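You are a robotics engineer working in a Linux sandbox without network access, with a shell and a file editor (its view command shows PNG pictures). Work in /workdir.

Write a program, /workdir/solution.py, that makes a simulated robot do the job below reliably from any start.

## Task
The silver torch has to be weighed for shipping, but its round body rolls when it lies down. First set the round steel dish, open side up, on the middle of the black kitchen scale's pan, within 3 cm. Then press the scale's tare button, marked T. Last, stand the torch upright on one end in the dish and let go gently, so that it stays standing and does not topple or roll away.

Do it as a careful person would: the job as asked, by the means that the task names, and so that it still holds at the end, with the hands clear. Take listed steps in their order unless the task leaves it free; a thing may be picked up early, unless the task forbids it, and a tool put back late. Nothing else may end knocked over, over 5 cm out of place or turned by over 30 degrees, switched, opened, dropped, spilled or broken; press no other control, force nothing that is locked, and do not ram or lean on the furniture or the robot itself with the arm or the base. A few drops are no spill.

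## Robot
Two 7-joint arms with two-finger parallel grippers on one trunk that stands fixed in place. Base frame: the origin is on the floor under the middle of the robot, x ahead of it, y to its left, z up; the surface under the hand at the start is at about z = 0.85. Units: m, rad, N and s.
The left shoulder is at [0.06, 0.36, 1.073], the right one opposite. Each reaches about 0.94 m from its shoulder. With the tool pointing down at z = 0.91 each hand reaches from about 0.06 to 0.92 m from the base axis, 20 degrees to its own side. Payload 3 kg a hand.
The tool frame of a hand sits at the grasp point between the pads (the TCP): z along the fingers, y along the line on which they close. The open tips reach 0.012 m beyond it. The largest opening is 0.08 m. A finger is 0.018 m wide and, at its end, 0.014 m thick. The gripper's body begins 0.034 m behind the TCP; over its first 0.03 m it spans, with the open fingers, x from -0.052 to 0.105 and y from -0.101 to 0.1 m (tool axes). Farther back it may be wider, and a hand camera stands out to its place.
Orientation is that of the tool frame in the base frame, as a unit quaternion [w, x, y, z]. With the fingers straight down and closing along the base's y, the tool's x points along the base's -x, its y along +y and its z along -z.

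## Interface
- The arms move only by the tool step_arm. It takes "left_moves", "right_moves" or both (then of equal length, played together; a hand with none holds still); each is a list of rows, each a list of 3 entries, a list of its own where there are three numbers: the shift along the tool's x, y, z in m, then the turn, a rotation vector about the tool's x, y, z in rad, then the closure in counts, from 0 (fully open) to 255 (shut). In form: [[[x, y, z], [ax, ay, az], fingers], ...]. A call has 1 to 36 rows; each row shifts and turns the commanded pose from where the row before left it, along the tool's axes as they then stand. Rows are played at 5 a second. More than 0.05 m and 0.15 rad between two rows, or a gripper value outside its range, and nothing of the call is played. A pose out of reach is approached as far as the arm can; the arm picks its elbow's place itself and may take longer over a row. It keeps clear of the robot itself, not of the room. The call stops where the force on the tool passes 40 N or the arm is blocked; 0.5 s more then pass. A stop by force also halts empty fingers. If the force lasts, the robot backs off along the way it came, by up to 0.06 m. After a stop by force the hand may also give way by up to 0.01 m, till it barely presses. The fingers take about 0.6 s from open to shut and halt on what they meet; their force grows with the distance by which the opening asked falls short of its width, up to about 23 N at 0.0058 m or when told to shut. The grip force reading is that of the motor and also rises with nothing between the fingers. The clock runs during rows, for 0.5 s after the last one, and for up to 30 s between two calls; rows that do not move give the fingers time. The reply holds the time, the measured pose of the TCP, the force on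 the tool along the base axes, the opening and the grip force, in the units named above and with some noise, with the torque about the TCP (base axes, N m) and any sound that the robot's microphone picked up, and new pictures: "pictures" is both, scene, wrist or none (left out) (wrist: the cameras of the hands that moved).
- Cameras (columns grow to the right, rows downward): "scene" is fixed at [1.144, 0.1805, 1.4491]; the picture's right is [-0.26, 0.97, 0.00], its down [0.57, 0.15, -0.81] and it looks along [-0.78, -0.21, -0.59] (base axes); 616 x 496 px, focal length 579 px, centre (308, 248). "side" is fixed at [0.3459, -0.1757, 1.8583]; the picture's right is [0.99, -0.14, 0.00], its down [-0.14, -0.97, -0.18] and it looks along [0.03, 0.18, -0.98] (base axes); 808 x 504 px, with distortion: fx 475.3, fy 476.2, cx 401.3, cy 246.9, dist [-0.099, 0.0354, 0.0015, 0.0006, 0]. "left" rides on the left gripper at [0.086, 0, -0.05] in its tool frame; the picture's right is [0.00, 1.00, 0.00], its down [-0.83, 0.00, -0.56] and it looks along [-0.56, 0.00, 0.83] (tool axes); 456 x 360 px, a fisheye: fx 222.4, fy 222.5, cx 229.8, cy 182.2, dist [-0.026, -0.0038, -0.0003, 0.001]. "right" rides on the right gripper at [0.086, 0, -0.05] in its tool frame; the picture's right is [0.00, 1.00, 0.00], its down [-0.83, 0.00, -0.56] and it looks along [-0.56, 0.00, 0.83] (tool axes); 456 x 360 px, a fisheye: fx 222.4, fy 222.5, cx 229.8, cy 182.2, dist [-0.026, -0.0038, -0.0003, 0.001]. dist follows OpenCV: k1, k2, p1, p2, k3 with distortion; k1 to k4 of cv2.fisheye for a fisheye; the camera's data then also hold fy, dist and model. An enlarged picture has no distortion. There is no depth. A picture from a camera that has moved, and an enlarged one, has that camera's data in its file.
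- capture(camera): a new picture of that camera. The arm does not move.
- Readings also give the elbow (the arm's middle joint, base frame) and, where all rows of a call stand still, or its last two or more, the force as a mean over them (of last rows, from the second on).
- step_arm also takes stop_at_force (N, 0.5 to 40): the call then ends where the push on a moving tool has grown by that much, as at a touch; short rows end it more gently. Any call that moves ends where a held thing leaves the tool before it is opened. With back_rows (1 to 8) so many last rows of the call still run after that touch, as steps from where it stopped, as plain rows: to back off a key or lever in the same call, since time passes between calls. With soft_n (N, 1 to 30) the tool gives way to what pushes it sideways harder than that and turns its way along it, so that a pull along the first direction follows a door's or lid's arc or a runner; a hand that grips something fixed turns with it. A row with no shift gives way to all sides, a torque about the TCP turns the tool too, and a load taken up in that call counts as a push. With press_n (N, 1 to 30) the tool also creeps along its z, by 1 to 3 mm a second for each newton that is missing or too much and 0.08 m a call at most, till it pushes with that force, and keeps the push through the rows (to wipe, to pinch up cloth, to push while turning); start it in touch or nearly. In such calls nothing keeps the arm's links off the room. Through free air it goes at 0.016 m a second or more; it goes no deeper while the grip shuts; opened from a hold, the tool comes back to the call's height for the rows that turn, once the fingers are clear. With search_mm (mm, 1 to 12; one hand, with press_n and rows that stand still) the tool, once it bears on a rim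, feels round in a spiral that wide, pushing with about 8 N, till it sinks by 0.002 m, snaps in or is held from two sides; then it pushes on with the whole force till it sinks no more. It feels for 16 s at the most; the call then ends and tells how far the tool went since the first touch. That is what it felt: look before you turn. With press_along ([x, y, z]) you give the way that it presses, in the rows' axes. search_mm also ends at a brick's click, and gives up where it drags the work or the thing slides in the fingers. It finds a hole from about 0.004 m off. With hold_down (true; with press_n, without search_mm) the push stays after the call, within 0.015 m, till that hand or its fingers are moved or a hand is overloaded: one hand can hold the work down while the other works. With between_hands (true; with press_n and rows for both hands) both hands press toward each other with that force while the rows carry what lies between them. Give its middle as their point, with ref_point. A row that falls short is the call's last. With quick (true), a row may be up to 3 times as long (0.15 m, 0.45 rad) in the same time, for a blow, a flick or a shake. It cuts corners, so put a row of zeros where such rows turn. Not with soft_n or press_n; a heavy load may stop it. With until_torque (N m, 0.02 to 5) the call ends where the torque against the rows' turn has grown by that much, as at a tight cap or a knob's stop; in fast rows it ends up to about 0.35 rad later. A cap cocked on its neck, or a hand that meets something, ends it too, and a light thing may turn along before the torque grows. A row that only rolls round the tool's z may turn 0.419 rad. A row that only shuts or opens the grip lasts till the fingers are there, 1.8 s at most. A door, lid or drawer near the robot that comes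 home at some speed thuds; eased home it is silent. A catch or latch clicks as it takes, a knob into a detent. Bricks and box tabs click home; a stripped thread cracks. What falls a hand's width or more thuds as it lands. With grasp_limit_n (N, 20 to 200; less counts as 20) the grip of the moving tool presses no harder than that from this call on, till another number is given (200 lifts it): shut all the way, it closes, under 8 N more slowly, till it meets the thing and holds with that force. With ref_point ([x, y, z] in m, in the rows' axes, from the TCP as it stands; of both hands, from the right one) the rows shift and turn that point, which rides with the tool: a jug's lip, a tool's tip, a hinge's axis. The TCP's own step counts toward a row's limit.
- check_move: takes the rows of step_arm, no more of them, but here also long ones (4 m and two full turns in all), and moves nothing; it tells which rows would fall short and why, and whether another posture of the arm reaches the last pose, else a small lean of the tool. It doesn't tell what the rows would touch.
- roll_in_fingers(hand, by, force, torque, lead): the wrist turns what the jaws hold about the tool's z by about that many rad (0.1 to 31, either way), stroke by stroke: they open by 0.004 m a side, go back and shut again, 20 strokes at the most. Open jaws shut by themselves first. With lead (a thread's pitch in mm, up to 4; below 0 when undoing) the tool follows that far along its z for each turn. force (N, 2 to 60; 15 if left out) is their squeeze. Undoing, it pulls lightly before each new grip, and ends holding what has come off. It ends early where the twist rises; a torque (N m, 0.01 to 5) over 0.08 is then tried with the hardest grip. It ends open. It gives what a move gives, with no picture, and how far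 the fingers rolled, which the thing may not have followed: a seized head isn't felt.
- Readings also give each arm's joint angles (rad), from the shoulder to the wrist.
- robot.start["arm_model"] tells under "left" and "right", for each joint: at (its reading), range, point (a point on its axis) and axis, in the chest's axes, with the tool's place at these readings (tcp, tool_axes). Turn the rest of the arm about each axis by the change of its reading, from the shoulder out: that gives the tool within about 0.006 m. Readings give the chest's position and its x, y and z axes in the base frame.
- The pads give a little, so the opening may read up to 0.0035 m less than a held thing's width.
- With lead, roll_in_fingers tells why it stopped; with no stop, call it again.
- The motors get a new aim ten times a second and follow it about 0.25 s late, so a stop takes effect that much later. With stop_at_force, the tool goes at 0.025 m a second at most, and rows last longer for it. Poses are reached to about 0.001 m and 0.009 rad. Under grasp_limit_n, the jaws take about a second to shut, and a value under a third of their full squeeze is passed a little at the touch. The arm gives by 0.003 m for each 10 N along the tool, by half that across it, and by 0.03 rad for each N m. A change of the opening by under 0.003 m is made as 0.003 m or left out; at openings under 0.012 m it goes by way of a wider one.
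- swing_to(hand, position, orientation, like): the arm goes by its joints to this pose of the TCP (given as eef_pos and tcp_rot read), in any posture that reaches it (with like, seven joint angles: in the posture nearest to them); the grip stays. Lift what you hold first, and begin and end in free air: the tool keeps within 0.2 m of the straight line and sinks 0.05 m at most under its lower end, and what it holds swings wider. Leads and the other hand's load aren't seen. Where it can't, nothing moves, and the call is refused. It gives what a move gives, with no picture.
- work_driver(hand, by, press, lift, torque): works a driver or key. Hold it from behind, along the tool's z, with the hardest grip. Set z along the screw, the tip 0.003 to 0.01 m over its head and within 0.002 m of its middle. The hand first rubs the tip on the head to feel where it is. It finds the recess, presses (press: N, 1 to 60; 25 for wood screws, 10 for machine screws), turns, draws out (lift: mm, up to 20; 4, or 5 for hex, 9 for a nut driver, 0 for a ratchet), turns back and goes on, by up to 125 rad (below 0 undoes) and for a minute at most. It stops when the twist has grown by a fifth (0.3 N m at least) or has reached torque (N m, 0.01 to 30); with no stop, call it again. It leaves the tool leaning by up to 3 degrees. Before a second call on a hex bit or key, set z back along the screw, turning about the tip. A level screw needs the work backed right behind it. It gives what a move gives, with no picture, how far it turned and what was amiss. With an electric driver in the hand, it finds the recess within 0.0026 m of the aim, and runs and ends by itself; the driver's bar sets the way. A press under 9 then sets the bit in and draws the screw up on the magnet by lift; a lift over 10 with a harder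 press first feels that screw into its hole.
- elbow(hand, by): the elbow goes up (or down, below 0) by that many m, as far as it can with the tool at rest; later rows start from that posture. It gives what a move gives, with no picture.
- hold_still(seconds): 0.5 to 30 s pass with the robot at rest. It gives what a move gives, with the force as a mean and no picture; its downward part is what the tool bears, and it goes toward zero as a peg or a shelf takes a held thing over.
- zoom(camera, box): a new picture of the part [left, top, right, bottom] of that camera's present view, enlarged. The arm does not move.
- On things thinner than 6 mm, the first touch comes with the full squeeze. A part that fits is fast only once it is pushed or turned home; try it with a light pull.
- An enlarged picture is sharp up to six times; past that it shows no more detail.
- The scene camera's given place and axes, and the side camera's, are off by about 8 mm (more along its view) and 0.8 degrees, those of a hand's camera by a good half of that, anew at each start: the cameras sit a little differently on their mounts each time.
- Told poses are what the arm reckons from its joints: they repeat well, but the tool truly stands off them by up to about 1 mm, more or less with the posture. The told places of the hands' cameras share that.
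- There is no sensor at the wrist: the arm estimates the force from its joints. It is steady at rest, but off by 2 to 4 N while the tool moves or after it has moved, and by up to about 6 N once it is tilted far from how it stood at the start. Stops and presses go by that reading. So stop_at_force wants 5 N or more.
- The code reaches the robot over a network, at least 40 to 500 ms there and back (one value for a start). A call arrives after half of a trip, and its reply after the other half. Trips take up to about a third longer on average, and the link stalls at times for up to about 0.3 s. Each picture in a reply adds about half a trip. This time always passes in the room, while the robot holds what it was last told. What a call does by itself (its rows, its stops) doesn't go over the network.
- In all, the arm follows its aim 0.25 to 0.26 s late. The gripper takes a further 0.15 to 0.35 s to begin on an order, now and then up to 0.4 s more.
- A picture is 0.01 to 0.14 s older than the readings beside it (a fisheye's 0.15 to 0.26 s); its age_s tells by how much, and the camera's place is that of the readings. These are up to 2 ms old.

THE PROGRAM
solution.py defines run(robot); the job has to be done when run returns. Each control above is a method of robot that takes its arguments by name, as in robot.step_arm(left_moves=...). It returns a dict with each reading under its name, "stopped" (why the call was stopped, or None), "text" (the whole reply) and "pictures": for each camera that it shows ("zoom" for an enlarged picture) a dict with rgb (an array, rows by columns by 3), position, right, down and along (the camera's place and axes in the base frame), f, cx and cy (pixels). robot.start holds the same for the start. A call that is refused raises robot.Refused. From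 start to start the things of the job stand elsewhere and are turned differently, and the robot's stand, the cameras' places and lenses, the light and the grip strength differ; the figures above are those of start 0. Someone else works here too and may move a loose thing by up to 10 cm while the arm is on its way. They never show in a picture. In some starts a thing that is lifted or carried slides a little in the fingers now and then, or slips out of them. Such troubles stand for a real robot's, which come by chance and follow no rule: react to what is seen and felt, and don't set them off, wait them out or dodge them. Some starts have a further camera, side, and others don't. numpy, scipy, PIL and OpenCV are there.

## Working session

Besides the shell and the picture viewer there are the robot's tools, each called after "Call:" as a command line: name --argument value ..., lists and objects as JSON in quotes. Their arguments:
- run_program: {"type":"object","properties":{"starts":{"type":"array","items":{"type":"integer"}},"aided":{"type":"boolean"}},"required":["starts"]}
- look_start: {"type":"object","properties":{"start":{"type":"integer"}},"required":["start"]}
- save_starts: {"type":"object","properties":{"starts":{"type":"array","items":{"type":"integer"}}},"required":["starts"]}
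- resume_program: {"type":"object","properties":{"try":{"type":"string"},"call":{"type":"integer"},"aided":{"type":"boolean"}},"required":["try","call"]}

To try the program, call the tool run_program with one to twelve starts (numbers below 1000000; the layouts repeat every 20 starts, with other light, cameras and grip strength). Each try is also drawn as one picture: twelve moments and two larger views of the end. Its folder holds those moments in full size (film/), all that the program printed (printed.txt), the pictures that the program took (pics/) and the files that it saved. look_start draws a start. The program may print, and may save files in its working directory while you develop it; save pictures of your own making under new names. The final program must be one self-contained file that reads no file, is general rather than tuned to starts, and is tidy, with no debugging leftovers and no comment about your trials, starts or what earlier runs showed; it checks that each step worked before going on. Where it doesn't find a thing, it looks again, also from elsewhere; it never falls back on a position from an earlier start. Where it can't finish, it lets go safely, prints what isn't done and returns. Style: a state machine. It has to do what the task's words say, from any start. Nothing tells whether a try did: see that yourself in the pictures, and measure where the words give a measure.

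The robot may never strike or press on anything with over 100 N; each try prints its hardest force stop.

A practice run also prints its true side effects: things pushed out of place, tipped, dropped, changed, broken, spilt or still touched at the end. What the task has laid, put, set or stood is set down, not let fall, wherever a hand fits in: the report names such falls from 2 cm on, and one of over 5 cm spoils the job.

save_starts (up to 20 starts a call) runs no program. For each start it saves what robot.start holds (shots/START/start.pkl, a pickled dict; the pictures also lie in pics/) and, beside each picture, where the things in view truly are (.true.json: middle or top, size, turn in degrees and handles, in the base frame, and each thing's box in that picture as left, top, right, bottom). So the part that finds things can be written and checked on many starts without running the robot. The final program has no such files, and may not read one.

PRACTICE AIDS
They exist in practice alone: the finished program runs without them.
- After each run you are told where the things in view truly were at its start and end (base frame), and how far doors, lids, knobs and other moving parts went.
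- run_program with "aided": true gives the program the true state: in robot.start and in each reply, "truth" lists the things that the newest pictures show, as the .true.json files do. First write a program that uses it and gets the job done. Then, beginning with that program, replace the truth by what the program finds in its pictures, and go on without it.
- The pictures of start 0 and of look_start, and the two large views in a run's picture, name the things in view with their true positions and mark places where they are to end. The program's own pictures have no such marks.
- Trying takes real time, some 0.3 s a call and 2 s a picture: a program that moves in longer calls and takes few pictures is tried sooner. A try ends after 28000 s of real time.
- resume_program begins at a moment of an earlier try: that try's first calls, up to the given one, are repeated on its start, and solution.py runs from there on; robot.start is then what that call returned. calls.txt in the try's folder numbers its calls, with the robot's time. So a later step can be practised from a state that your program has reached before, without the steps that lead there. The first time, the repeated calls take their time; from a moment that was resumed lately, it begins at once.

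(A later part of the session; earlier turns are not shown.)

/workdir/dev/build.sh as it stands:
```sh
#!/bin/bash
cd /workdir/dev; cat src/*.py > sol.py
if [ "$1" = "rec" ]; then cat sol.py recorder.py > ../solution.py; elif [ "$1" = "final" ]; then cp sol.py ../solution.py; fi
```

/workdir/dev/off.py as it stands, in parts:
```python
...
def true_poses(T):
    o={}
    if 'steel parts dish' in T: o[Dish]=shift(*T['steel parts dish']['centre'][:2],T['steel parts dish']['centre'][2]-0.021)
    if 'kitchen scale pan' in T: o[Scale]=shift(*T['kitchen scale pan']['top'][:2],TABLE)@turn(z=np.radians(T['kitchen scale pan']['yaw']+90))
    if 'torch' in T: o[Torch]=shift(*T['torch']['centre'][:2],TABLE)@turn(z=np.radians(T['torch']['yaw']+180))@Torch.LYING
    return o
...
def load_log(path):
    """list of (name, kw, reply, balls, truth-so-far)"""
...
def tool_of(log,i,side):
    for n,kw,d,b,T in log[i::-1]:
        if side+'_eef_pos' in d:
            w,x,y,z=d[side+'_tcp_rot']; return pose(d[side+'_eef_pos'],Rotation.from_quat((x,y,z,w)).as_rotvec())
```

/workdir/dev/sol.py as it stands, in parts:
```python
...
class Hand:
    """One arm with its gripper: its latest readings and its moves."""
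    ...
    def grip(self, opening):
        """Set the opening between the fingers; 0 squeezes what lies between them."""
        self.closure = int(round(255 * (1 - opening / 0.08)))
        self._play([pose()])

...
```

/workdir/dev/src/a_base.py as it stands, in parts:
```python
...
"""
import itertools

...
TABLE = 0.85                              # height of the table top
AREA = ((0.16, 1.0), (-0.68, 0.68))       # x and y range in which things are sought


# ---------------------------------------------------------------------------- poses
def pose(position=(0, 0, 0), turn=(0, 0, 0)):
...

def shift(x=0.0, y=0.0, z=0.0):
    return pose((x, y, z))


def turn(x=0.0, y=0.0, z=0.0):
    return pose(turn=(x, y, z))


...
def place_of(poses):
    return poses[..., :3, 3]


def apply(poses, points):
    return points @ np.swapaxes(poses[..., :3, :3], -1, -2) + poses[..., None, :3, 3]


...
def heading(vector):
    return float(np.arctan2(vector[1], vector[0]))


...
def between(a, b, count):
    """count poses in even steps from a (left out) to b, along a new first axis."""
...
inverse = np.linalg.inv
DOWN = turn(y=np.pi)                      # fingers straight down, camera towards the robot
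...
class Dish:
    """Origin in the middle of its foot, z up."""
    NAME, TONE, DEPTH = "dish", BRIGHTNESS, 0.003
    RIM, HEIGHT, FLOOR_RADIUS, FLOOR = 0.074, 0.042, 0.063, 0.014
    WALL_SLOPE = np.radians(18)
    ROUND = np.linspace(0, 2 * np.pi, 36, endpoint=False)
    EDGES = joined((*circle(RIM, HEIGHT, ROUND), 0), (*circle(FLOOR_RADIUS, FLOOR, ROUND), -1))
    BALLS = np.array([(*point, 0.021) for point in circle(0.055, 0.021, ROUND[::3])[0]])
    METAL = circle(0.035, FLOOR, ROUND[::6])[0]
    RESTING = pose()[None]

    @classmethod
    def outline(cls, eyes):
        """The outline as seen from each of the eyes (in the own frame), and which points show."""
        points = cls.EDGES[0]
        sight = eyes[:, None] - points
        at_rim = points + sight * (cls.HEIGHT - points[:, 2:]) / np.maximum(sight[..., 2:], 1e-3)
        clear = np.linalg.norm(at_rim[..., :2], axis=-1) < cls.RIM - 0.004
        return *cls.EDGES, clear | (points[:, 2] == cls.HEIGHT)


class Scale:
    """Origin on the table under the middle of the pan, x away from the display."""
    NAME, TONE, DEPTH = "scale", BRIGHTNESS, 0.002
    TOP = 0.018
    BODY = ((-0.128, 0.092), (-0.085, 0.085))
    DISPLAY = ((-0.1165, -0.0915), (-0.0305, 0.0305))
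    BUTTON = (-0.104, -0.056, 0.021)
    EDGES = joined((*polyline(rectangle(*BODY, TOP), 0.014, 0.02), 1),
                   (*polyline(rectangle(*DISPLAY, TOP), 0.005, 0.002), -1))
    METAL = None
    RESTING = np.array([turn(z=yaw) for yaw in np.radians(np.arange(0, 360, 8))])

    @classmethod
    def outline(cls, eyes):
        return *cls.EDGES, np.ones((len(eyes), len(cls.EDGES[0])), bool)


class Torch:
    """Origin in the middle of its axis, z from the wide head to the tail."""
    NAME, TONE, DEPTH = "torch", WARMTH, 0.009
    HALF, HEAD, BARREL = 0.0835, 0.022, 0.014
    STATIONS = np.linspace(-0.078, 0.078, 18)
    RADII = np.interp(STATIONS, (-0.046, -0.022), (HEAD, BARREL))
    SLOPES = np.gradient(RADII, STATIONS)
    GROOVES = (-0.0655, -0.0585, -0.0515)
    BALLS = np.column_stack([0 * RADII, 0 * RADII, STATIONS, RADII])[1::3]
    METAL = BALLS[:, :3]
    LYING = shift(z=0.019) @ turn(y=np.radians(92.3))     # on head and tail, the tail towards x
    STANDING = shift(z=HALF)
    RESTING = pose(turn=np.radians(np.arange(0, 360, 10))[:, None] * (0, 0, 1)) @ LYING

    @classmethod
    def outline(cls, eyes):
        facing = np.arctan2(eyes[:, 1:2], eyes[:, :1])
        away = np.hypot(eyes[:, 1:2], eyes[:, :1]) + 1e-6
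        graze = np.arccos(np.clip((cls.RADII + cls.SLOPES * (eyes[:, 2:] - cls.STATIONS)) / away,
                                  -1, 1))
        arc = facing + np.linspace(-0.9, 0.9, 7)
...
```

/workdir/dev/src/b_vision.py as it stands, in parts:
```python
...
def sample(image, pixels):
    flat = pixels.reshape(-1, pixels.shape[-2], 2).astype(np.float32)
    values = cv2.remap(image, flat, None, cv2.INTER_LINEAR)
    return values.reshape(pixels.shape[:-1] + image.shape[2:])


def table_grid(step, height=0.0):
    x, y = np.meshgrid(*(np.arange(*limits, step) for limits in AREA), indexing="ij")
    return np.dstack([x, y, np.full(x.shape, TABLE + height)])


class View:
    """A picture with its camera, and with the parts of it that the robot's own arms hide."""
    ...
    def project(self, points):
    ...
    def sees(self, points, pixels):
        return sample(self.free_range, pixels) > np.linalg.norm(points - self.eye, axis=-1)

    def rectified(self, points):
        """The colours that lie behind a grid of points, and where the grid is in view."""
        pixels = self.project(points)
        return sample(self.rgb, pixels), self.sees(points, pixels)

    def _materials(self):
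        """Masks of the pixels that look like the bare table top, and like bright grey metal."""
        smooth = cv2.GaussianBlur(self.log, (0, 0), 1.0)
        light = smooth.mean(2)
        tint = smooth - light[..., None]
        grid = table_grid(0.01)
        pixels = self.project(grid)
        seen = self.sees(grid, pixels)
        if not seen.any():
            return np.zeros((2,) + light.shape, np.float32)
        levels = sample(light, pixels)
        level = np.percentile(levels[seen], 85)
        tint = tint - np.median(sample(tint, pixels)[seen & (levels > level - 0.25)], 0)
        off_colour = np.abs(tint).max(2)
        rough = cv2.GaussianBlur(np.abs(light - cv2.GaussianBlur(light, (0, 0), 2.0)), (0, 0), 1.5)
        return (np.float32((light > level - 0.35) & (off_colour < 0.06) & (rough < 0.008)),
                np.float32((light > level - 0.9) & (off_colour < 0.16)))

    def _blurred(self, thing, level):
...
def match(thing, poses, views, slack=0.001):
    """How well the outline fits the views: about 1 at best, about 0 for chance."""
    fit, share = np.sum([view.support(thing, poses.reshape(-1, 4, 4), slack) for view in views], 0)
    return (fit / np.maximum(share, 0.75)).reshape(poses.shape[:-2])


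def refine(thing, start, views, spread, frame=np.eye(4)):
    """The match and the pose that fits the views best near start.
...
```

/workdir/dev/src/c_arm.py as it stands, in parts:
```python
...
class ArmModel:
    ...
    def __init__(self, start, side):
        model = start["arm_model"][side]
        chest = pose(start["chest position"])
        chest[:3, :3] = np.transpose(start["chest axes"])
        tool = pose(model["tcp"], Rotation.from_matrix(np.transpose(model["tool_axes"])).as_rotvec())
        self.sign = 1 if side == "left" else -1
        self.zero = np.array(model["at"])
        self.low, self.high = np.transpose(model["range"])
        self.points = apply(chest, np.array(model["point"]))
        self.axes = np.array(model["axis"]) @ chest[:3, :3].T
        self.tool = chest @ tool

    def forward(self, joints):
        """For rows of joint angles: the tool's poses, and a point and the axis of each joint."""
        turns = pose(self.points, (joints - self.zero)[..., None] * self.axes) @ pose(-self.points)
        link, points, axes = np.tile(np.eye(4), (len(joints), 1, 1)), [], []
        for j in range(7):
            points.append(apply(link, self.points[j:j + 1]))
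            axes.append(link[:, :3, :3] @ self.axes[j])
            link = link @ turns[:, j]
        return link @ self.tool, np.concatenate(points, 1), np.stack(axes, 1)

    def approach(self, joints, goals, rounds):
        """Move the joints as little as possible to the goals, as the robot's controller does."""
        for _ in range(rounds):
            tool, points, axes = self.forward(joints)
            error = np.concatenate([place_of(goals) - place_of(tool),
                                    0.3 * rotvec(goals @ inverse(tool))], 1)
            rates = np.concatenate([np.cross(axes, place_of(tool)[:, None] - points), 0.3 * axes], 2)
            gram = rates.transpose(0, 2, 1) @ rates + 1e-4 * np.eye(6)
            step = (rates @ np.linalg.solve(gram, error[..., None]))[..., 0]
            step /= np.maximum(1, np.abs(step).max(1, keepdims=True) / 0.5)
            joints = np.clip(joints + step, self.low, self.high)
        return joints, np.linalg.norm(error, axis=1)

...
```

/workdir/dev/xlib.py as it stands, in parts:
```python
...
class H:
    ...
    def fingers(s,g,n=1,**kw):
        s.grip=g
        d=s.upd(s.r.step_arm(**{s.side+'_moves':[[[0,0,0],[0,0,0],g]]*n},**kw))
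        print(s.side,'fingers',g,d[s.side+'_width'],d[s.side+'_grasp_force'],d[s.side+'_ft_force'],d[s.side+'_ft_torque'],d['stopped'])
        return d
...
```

View /workdir/dev/m1.png

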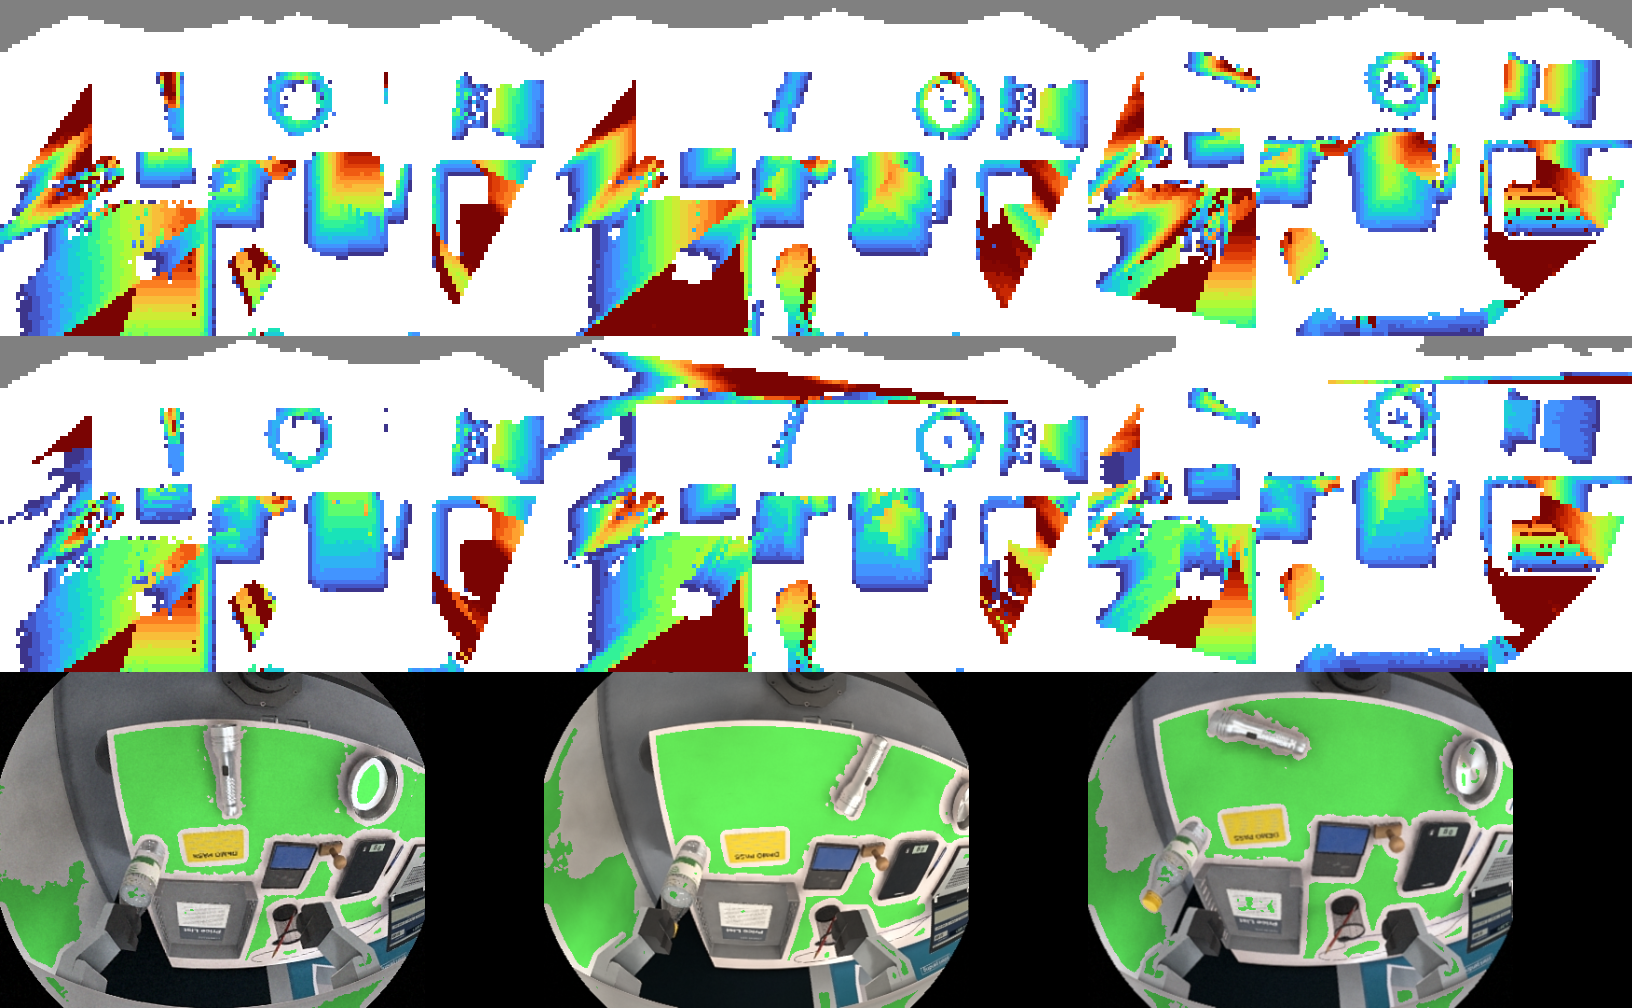

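```bash
cd /workdir/dev; python - <<'E'
b=open('src/b_vision.py').read()
b=b.replace('''        return (np.float32((light > level - 0.35) & (off_colour < 0.06) & (rough < 0.008)),
                np.float32((light > level - 0.9) & (off_colour < 0.16)))
''','''        alike = np.uint8((light > level - 0.35) & (off_colour < 0.06))
        bare = cv2.morphologyEx(alike & (rough < 0.008), cv2.MORPH_OPEN, np.ones((7, 7)))
        for _ in range(6):
            bare = cv2.dilate(bare, None) & alike
        return np.float32(bare), np.float32((light > level - 0.9) & (off_colour < 0.16))
''')
i=b.index('    def rectified'); j=b.index('    def _materials')
b=b[:i]+b[j:]
b=b.replace('''def table_grid(step, height=0.0):
    x, y = np.meshgrid(*(np.arange(*limits, step) for limits in AREA), indexing="ij")
''','''def table_grid(height=0.0):
    x, y = np.meshgrid(*(np.arange(*limits, CELL) for limits in AREA), indexing="ij")
''').replace('table_grid(0.01)','table_grid()')
b+='''

def mount_correction(picture, tool):
    """How a hand camera truly sits, in the tool frame: found from its view of the open fingers."""
    offsets = np.array(list(itertools.product(np.arange(-0.021, 0.022, 0.003), repeat=3)))
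    views = [View(picture, np.zeros((0, 4)))]
    poses = tool @ pose(offsets)
    start = poses[match(Fingers, poses, views, 0.0015).argmax()]
    score, seen = refine(Fingers, start, views, (0.002, 0.002, 0.002, 0.008, 0, 0), tool)
    return score, inverse(seen) @ tool


class Room:
    """What stands on the table: a block of cells, carved by each ray that ends on the bare top."""
    CELLS = np.stack([table_grid(height) for height in np.arange(CELL / 2, 0.26, CELL)], 2)

    def __init__(self):
        self.seen, self.free = np.zeros((2,) + self.CELLS.shape[:3], bool)

    def carve(self, view):
        pixels = view.project(self.CELLS)
        seen = view.sees(self.CELLS, pixels)
        self.seen |= seen
        self.free |= seen & (sample(view.bare, pixels) > 0.5)

    def top(self):
        """Mask of the table top."""
        parts = ndimage.label(self.free[..., 0])[0]
        largest = np.uint8(parts == 1 + np.bincount(parts.ravel())[1:].argmax())
        return cv2.fillConvexPoly(largest, cv2.convexHull(cv2.findNonZero(largest)), 1) > 0


class Obstacles:
    """Distances to the clutter, to the table and its edge, and to the things that are not held."""

    def __init__(self, room, places, handled, other_arm):
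        grid, top = room.CELLS[:, :, 0], room.top()
        heights = CELL * np.cumprod(room.seen & ~room.free, 2).sum(2) * ndimage.binary_erosion(top)
        for thing, place in places.items():
            balls = apply(place, thing.BALLS[:, :3])
            apart = np.linalg.norm(grid[:, :, None, :2] - balls[:, :2], axis=-1) - thing.BALLS[:, 3]
            heights[apart.min(2) < 0.025] = 0
        under_scale = Scale.covers(places[Scale], grid)
        heights[under_scale] = Scale.TOP
        free = room.CELLS[..., 2] > TABLE + heights[..., None]
        self.clutter = CELL * (ndimage.distance_transform_edt(free) - ndimage.distance_transform_edt(~free)
                               + 0.5 - free)
        self.inset = CELL * (ndimage.distance_transform_edt(top) - ndimage.distance_transform_edt(~top))
        self.dish = places[Dish] if handled is not Dish else shift(z=-1)
        self.balls = other_arm
        if handled is not Torch and Torch in places:
            torch = np.column_stack([apply(places[Torch], Torch.BALLS[:, :3]), Torch.BALLS[:, 3]])
            self.balls = np.vstack([other_arm, torch])

    @staticmethod
    def _look_up(field, points):
        cells = (points - Room.CELLS[0, 0, 0])[..., :field.ndim] / CELL
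        return ndimage.map_coordinates(field, np.moveaxis(cells, -1, 0), order=1, mode="nearest")

    def gaps(self, balls):
        centres = balls[..., :3]
        above_map = np.maximum(centres[..., 2] - Room.CELLS[0, 0, -1, 2], 0)
        x, y, z = np.moveaxis(apply(inverse(self.dish), centres), -1, 0)
        squares = ((centres ** 2).sum(-1)[..., None] - 2 * centres @ self.balls[:, :3].T
                   + (self.balls[:, :3] ** 2).sum(1))
        return np.min([self._look_up(self.clutter, centres) + above_map,
                       centres[..., 2] - TABLE,
                       np.hypot(np.hypot(x, y) - Dish.RIM, np.maximum(z - Dish.HEIGHT, 0)),
                       (np.sqrt(np.abs(squares)) - self.balls[:, 3]).min(-1)], 0) - balls[..., 3]

    def edge_distance(self, points):
        return self._look_up(self.inset, points)
'''
open('src/b_vision.py','w').write(b)

a=open('src/a_base.py').read()
a=a.replace('''AREA = ((0.16, 1.0), (-0.68, 0.68))       # x and y range in which things are sought
''','''AREA = ((0.16, 1.0), (-0.68, 0.68))       # x and y range in which things are sought
CELL = 0.01                               # step of the grids over that area
''')
a=a.replace('''def shift(x=0.0, y=0.0, z=0.0):
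    return pose((x, y, z))


def turn(x=0.0, y=0.0, z=0.0):
    return pose(turn=(x, y, z))
''','''def shift(x=0.0, y=0.0, z=0.0):
    return pose(np.stack(np.broadcast_arrays(x, y, z), -1))


def turn(x=0.0, y=0.0, z=0.0):
    return pose(turn=np.stack(np.broadcast_arrays(x, y, z), -1))
''')
a=a.replace('''    RESTING = np.array([turn(z=yaw) for yaw in np.radians(np.arange(0, 360, 8))])
''','''    BALLS = np.array([(x, y, 0, 0.04) for x in np.linspace(-0.095, 0.06, 5) for y in (-0.05, 0, 0.05)])
    RESTING = turn(z=np.radians(np.arange(0, 360, 8)))

    @classmethod
    def covers(cls, place, points):
        """Which points lie over the scale."""
        low, high = np.transpose(cls.BODY)
        local = apply(inverse(place), points)[..., :2]
        return ((low < local) & (local < high)).all(-1)
''').replace("pose(turn=np.radians(np.arange(0, 360, 10))[:, None] * (0, 0, 1)) @ LYING","turn(z=np.radians(np.arange(0, 360, 10))) @ LYING")
open('src/a_base.py','w').write(a)

c=open('src/c_arm.py').read()
i=c.index('        self.points = apply'); j=c.index('    def approach')
c=c[:i]+'''        self.tool = chest @ tool
        points = apply(chest, np.array(model["point"]))
        axes = np.array(model["axis"]) @ chest[:3, :3].T
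        axes /= np.linalg.norm(axes, axis=1, keepdims=True)
        self.lines = np.stack([np.c_[points, np.ones(7)], np.c_[axes, np.zeros(7)]], 2)
        self.twists = np.zeros((7, 4, 4))
        self.twists[:, :3, :3] = np.cross(np.eye(3), axes[:, None])
        self.twists[:, :3, 3] = np.cross(points, axes)

    def forward(self, joints):
        """For rows of joint angles: the tool's poses, and a point and the axis of each joint."""
        angles = (joints - self.zero)[..., None, None]
        links = (np.eye(4) + np.sin(angles) * self.twists
                 + (1 - np.cos(angles)) * (self.twists @ self.twists))
        for j in range(1, 7):
            links[:, j] = links[:, j - 1] @ links[:, j]
        lines = links[..., :3, :] @ self.lines
        return links[:, 6] @ self.tool, lines[..., 0], lines[..., 1]

'''+c[j:]
open('src/c_arm.py','w').write(c)
E
cat > src/e_plan.py <<'E'


# ---------------------------------------------------------------------------- planning
# A family of routes is a function that turns rows of numbers between -1 and 1 into the grips (the
# tool's pose in the thing's frame) and the ways (the thing's poses) of as many routes.

Plan = collections.namedtuple("Plan", "cost hand joints grip way")
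HOVER = shift(z=-0.11)                    # from a grip to where the hand looks before it takes
CRUISE = TABLE + 0.3                      # height at which empty hands travel


def at_height(poses, z):
    return shift(z=z - poses[..., 2, 3]) @ poses


def level_carry(start, goal, rise, numbers):
    """Ways that keep a thing upright: up, round a detour and down from rise above the goal."""
    lift, detour, yaw = numbers
    height = max(start[2, 3] + 0.03, goal[2, 3] + rise) + 0.08 * np.maximum(lift, 0)
    a, b = place_of(start), place_of(goal)
    aside = np.cross(b - a, (0, 0, 0.5))
    facing = turn(z=heading(start[:3, 0]) + np.multiply.outer([0.5, 1], yaw))
    middle = pose((a + b) / 2 + detour[:, None] * aside) @ facing[0]
    return [at_height(start, height), at_height(middle, height),
            at_height(pose(b) @ facing[1], height), shift(z=rise) @ pose(b) @ facing[1]]


def dish_routes(start, goal):
    """The dish is pinched by its sloping wall, anywhere round it and either way round."""
    def family(numbers):
        where, flipped = numbers[:2]
        grips = (turn(z=np.pi * where) @ shift(y=0.066, z=0.031) @ turn(x=-Dish.WALL_SLOPE) @ DOWN
                 @ turn(z=np.pi * (flipped > 0)))
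        return grips, level_carry(start, goal, 0.025, numbers[2:5])
    return family


def standing_torch_routes(start, goal):
    """A torch that stands on its head is taken from above by its tail."""
    def family(numbers):
        grips = turn(z=np.pi * numbers[0]) @ shift(z=Torch.HALF - 0.018) @ DOWN
        return grips, level_carry(start, goal, 0.045, numbers[1:4])
    return family


def lying_torch_routes(start, goal):
    """A lying torch is taken across its barrel, turned low over the table, and upended there."""
    def family(numbers):
        along, lift, bearing, radius, facing, way_round = numbers[:6]
        grips = (shift(x=-0.001, z=0.015 + 0.04 * np.maximum(along, 0)) @ turn(y=-np.pi / 2)
                 @ turn(x=np.pi) @ turn(y=-0.14))
        height = start[2, 3] + 0.04 + 0.08 * np.maximum(lift, 0)
        bearing = heading(-place_of(goal)) + 1.2 * bearing
        stage = pose(place_of(goal)) @ turn(z=bearing) @ shift(x=0.23 + 0.06 * radius)
        a, b = place_of(start), place_of(stage)
        tail, facing = heading(start[:3, 2]), 2.0 * facing
        swivel = (facing - tail) % (2 * np.pi) - 2 * np.pi * (way_round > 0)
        way = [at_height(start, height)]
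        way += [at_height(pose(a + min(1.5 * share, 1) * (b - a)), height)
                @ turn(z=tail + share * swivel) @ turn(y=np.pi / 2) for share in (1 / 3, 2 / 3, 1)]
        above = shift(z=0.045) @ pose(place_of(goal)) @ turn(z=facing)
        upright = np.maximum(height + 0.09, above[:, 2, 3])
        return grips, way + [at_height(pose(b) @ turn(z=facing), upright), above]
    return family


def button_routes(numbers):
    """The button is pressed straight down, with the hand turned any way."""
    return shift(*Scale.BUTTON) @ turn(z=np.pi * numbers[0]) @ shift(z=0.012) @ DOWN, []


def excess(values, limit):
    """Cost of falling below a limit: 0 above it, 1 at zero, growing on below."""
    return (np.maximum(limit - values, 0) / limit) ** 2


def rehearse(hand, thing, start, goal, grips, way, posture, obstacles):
    """Play routes on the arm's model; returns their costs and the postures that they begin in."""
    model, taken = hand.model, start @ grips
    route = [at_height(taken @ HOVER, CRUISE), taken @ HOVER, taken] + [step @ grips for step in way]
    if way:
        route.append(at_height(way[-1], goal[2, 3]) @ grips)
        route += [route[-1] @ HOVER, at_height(route[-1] @ HOVER, CRUISE)]
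    seeds = np.tile(model.zero, (len(grips), 1))
    seeds[:, [0, 2, 6]] += np.column_stack([posture[0], -posture[0], 3 * posture[1]])
    first = joints = model.approach(np.clip(seeds, model.low, model.high), route[0], 16)[0]

    def crowding(balls):
        return excess(obstacles.gaps(balls), 0.025).sum(1)

    swing = np.linspace(hand.joints, first, 5)
    cost = 0.3 * np.abs(first - hand.joints).sum(1) + sum(crowding(model.balls(q, 0.08)) for q in swing[1:])
    for leg, (a, b) in enumerate(itertools.pairwise(route)):
        carrying = 2 <= leg < len(route) - 3
        for tool in between(a, b, 5):
            before, (joints, error) = joints, model.approach(joints, tool, 3)
            change = np.abs(joints - before)
            margins = np.minimum(joints - model.low, model.high - joints)
            cost += (1000 * np.maximum(error - 0.003, 0) + 0.2 * change.sum(1)
                     + (change.max(1) / 0.6) ** 4 + 3 * excess(margins, 0.2).sum(1)
                     + crowding(model.balls(joints, 0.02 if carrying else thing.OPENING)))
            if carrying:
                held = tool @ inverse(grips)
                balls = np.tile(thing.BALLS, (len(held), 1, 1))
                balls[..., :3] = apply(held, thing.BALLS[:, :3])
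                cost += (crowding(balls) + 3 * (held[:, 2, 3] - TABLE)
                         + excess(obstacles.edge_distance(place_of(held)), 0.12))
    return cost + 30 * np.linalg.norm(place_of(grips), axis=1), first


def best_plan(hand, thing, start, goal, family, obstacles):
    """The cheapest route of a family: found by trying many, and then varying the best ones."""
    random = np.random.default_rng(0)
    numbers = random.uniform(-1, 1, (8, 500))
    for spread in (0.25, 0.15, 0.07, 0):
        grips, way = family(numbers[2:])
        cost, joints = rehearse(hand, thing, start, goal, grips, way, numbers[:2], obstacles)
        order = np.argsort(cost)
        varied = np.tile(numbers[:, order[:12]], 12)
        varied[:, 12:] += spread * random.normal(size=varied[:, 12:].shape)
        numbers = np.clip(varied, -1, 1)
    best = order[0]
    return Plan(cost[best], hand, joints[best], grips[best], [step[best] for step in way])
E
python - <<'E'
a=open('/workdir/dev/src/a_base.py').read()
a=a.replace('import itertools','import collections\nimport itertools')
a=a.replace('    WALL_SLOPE = np.radians(18)\n','    WALL_SLOPE = np.radians(18)\n    OPENING, HELD_WIDTH = 0.04, (0.001, 0.012)\n').replace("    TOP = 0.018\n","    TOP, OPENING = 0.018, 0.0\n").replace("    STATIONS = np","    OPENING, HELD_WIDTH = 0.062, (0.022, 0.036)\n    STATIONS = np")
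open('/workdir/dev/src/a_base.py','w').write(a)
E
./build.sh; cat > /tmp/m.py <<'E'
import sys; sys.path.insert(0,'/workdir/dev')
from off import *
class FR:
    def __init__(s,d): s.start=d
for s in map(int,sys.argv[1:]):
    log=load_log(f'/workdir/runs/007_start{s}'); P=cal_views(f'/workdir/runs/007_start{s}')
    Tall={}
    for p in P[::-1]: Tall.update(p[3])
    TP=true_poses(Tall); room=Room()
    for p in P[:4]: room.carve(p[2])
    H={k:Hand(FR(log[0][2]),k) for k in('left','right')}
    for h in H.values(): h.joints=h.model.approach(h.joints[None],(shift(.35,.5*h.model.sign,1.2)@DOWN)[None],20)[0][0]
    pan=TP[Scale]@shift(z=Scale.TOP)
    for name in('dish','tare','torch'):
        for k,h in H.items():
            o=H['left' if k=='right' else 'right'].balls()[[1,3,5,9,10,22,27]]; t0=time.time()
            if name=='dish': pl=best_plan(h,Dish,TP[Dish],pan,dish_routes(TP[Dish],pan),Obstacles(room,TP,Dish,o))
            if name=='tare': pl=best_plan(h,Scale,TP[Scale],None,button_routes,Obstacles(room,TP,Scale,o))
            if name=='torch':
                g=pan@shift(z=Dish.FLOOR+Torch.HALF); pl=best_plan(h,Torch,TP[Torch],g,lying_torch_routes(TP[Torch],g),Obstacles(room,TP,Torch,o))
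            x=f'{s} {name} {k} cost {pl.cost:.1f} t {time.time()-t0:.1f} q {np.round(pl.joints,1)} grip {np.round(place_of(pl.grip),3)} x{np.degrees(heading(pl.grip[:3,0])):.0f}'
            if pl.way: x+=f' via {np.round(place_of(pl.way[1 if name=="dish" else 3]),2)} yaw {np.degrees(heading(pl.way[-1][:3,0])):.0f}'
            print(x)
        if name=='dish':
            room.free|=(np.linalg.norm(room.CELLS[...,:2]-TP[Dish][:2,3],axis=-1)<.1); TP[Dish]=pan
E
cat >> off.py <<'E'
def cal_views(path):
    log=load_log(path); C={}; out=[]
    for i,(nm,kw,d,b,T) in enumerate(log):
        for k,p in (d.get('pictures') or {}).items():
            cam=kw.get('camera') if k=='zoom' else k
            if cam in('left','right'):
                H=tool_of(log,i,cam)
                if cam not in C: C[cam]=mount_correction(p,H)[1]
                out.append((i,k,View(p,b,H@C[cam]@inverse(H)),T))
    return out
E
export OMP_NUM_THREADS=1; python /tmp/m.py 21 25 > /tmp/o1 2>&1 & python /tmp/m.py 32 37 >/tmp/o2 2>&1; wait; cat /tmp/o1 /tmp/o2
```

```text
21 dish left cost 43.5 t 1.6 q [ 0.3 -0.3  0.   2.2  0.3  1.3 -0.3] grip [0.032 0.058 0.031] x151 via [0.51 0.19 0.94] yaw 31
21 dish right cost 43.9 t 1.7 q [ 1.1 -0.3  0.   2.2 -0.3  1.1 -0.3] grip [-0.066  0.001  0.031] x-91 via [0.51 0.2  0.95] yaw 8
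21 tare left cost 7.3 t 0.5 q [ 0.4  0.  -0.   1.8  0.   1.3 -1.9] grip [-0.104 -0.056  0.033] x41
21 tare right cost 7.8 t 0.6 q [ 0.7  0.5  0.   1.1 -0.   1.5 -0.2] grip [-0.104 -0.056  0.033] x-131
21 torch left cost 34.6 t 2.1 q [ 0.5  0.9  1.   0.8 -0.5  1.8 -1.8] grip [-0.001  0.     0.015] x-0 via [0.53 0.35 0.96] yaw -62
21 torch right cost 32.6 t 2.1 q [-0.3 -0.4  0.5  2.2  0.2  1.5 -3.2] grip [-0.001  0.     0.015] x-0 via [0.43 0.21 0.96] yaw -0
25 dish left cost 43.6 t 1.5 q [ 0.6 -0.4 -0.1  2.3 -0.3  1.5  0.6] grip [ 0.005 -0.066  0.031] x-175 via [0.56 0.27 0.94] yaw -55
25 dish right cost 43.8 t 1.5 q [ 1.2  0.4  0.1  1.4 -0.3  1.2 -0.5] grip [-0.063 -0.018  0.031] x-74 via [0.55 0.25 0.94] yaw -10
25 tare left cost 7.3 t 0.4 q [ 0.4  0.  -0.   1.8  0.   1.3 -1.9] grip [-0.104 -0.056  0.033] x40
25 tare right cost 7.8 t 0.4 q [ 0.7  0.5 -0.   1.1  0.   1.5 -0.2] grip [-0.104 -0.056  0.033] x-131
25 torch left cost 19.6 t 1.7 q [-0.7 -1.2  1.1  2.1  1.1  1.6 -0.2] grip [-0.001  0.     0.026] x-0 via [0.56 0.32 0.93] yaw -50
25 torch right cost 19.4 t 1.6 q [ 0.8 -0.4  0.1  2.3 -0.2  1.2  1.3] grip [-0.001  0.     0.015] x-0 via [0.44 0.27 0.93] yaw -26
32 dish left cost 43.6 t 1.8 q [ 0.3 -0.2  0.1  2.1  0.4  1.2 -0.1] grip [0.023 0.062 0.031] x159 via [0.51 0.19 0.95] yaw 43
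32 dish right cost 43.7 t 1.7 q [ 1.3 -0.3 -0.2  2.2 -0.4  1.1 -0.2] grip [-0.065  0.01   0.031] x-99 via [0.5  0.21 0.94] yaw 15
32 tare left cost 7.3 t 0.5 q [ 0.4  0.  -0.   1.8  0.   1.3 -2. ] grip [-0.104 -0.056  0.033] x40
32 tare right cost 7.8 t 0.6 q [ 0.8  0.5 -0.   1.1  0.   1.5 -0.1] grip [-0.104 -0.056  0.033] x-137
32 torch left cost 22.6 t 1.9 q [ 0.3  0.6  1.1  1.4 -0.7  1.5  1.6] grip [-0.001  0.     0.015] x-0 via [0.5  0.16 0.91] yaw 7
32 torch right cost 25.0 t 2.1 q [-0.6 -1.2  0.6  2.6  0.7  1.4 -0.4] grip [-0.001  0.     0.015] x-0 via [0.47 0.24 0.91] yaw -19
37 dish left cost 43.4 t 1.7 q [ 0.1 -0.5  0.2  2.4  0.4  1.4 -0.3] grip [0.027 0.06  0.031] x156 via [0.49 0.07 0.94] yaw 12
37 dish right cost 43.7 t 1.5 q [ 1.3 -0.3 -0.   2.2 -0.3  1.1 -0.3] grip [-0.066 -0.008  0.031] x-83 via [0.5  0.16 0.95] yaw -16
37 tare left cost 7.6 t 0.4 q [ 0.6  0.  -0.   1.8  0.   1.3 -1.7] grip [-0.104 -0.056  0.033] x43
37 tare right cost 7.8 t 0.4 q [ 0.7  0.1 -0.   1.7  0.   1.3 -0.1] grip [-0.104 -0.056  0.033] x-137
37 torch left cost 21.3 t 1.8 q [ 0.5  0.7  1.1  1.2 -0.5  1.4 -0.6] grip [-0.001  0.     0.019] x-0 via [0.39 0.07 0.93] yaw 0
37 torch right cost 22.7 t 1.7 q [-0.9 -1.2  0.8  2.5  0.6  1.7  1.5] grip [-0.001  0.     0.028] x-0 via [0.4  0.14 0.91] yaw -37
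```

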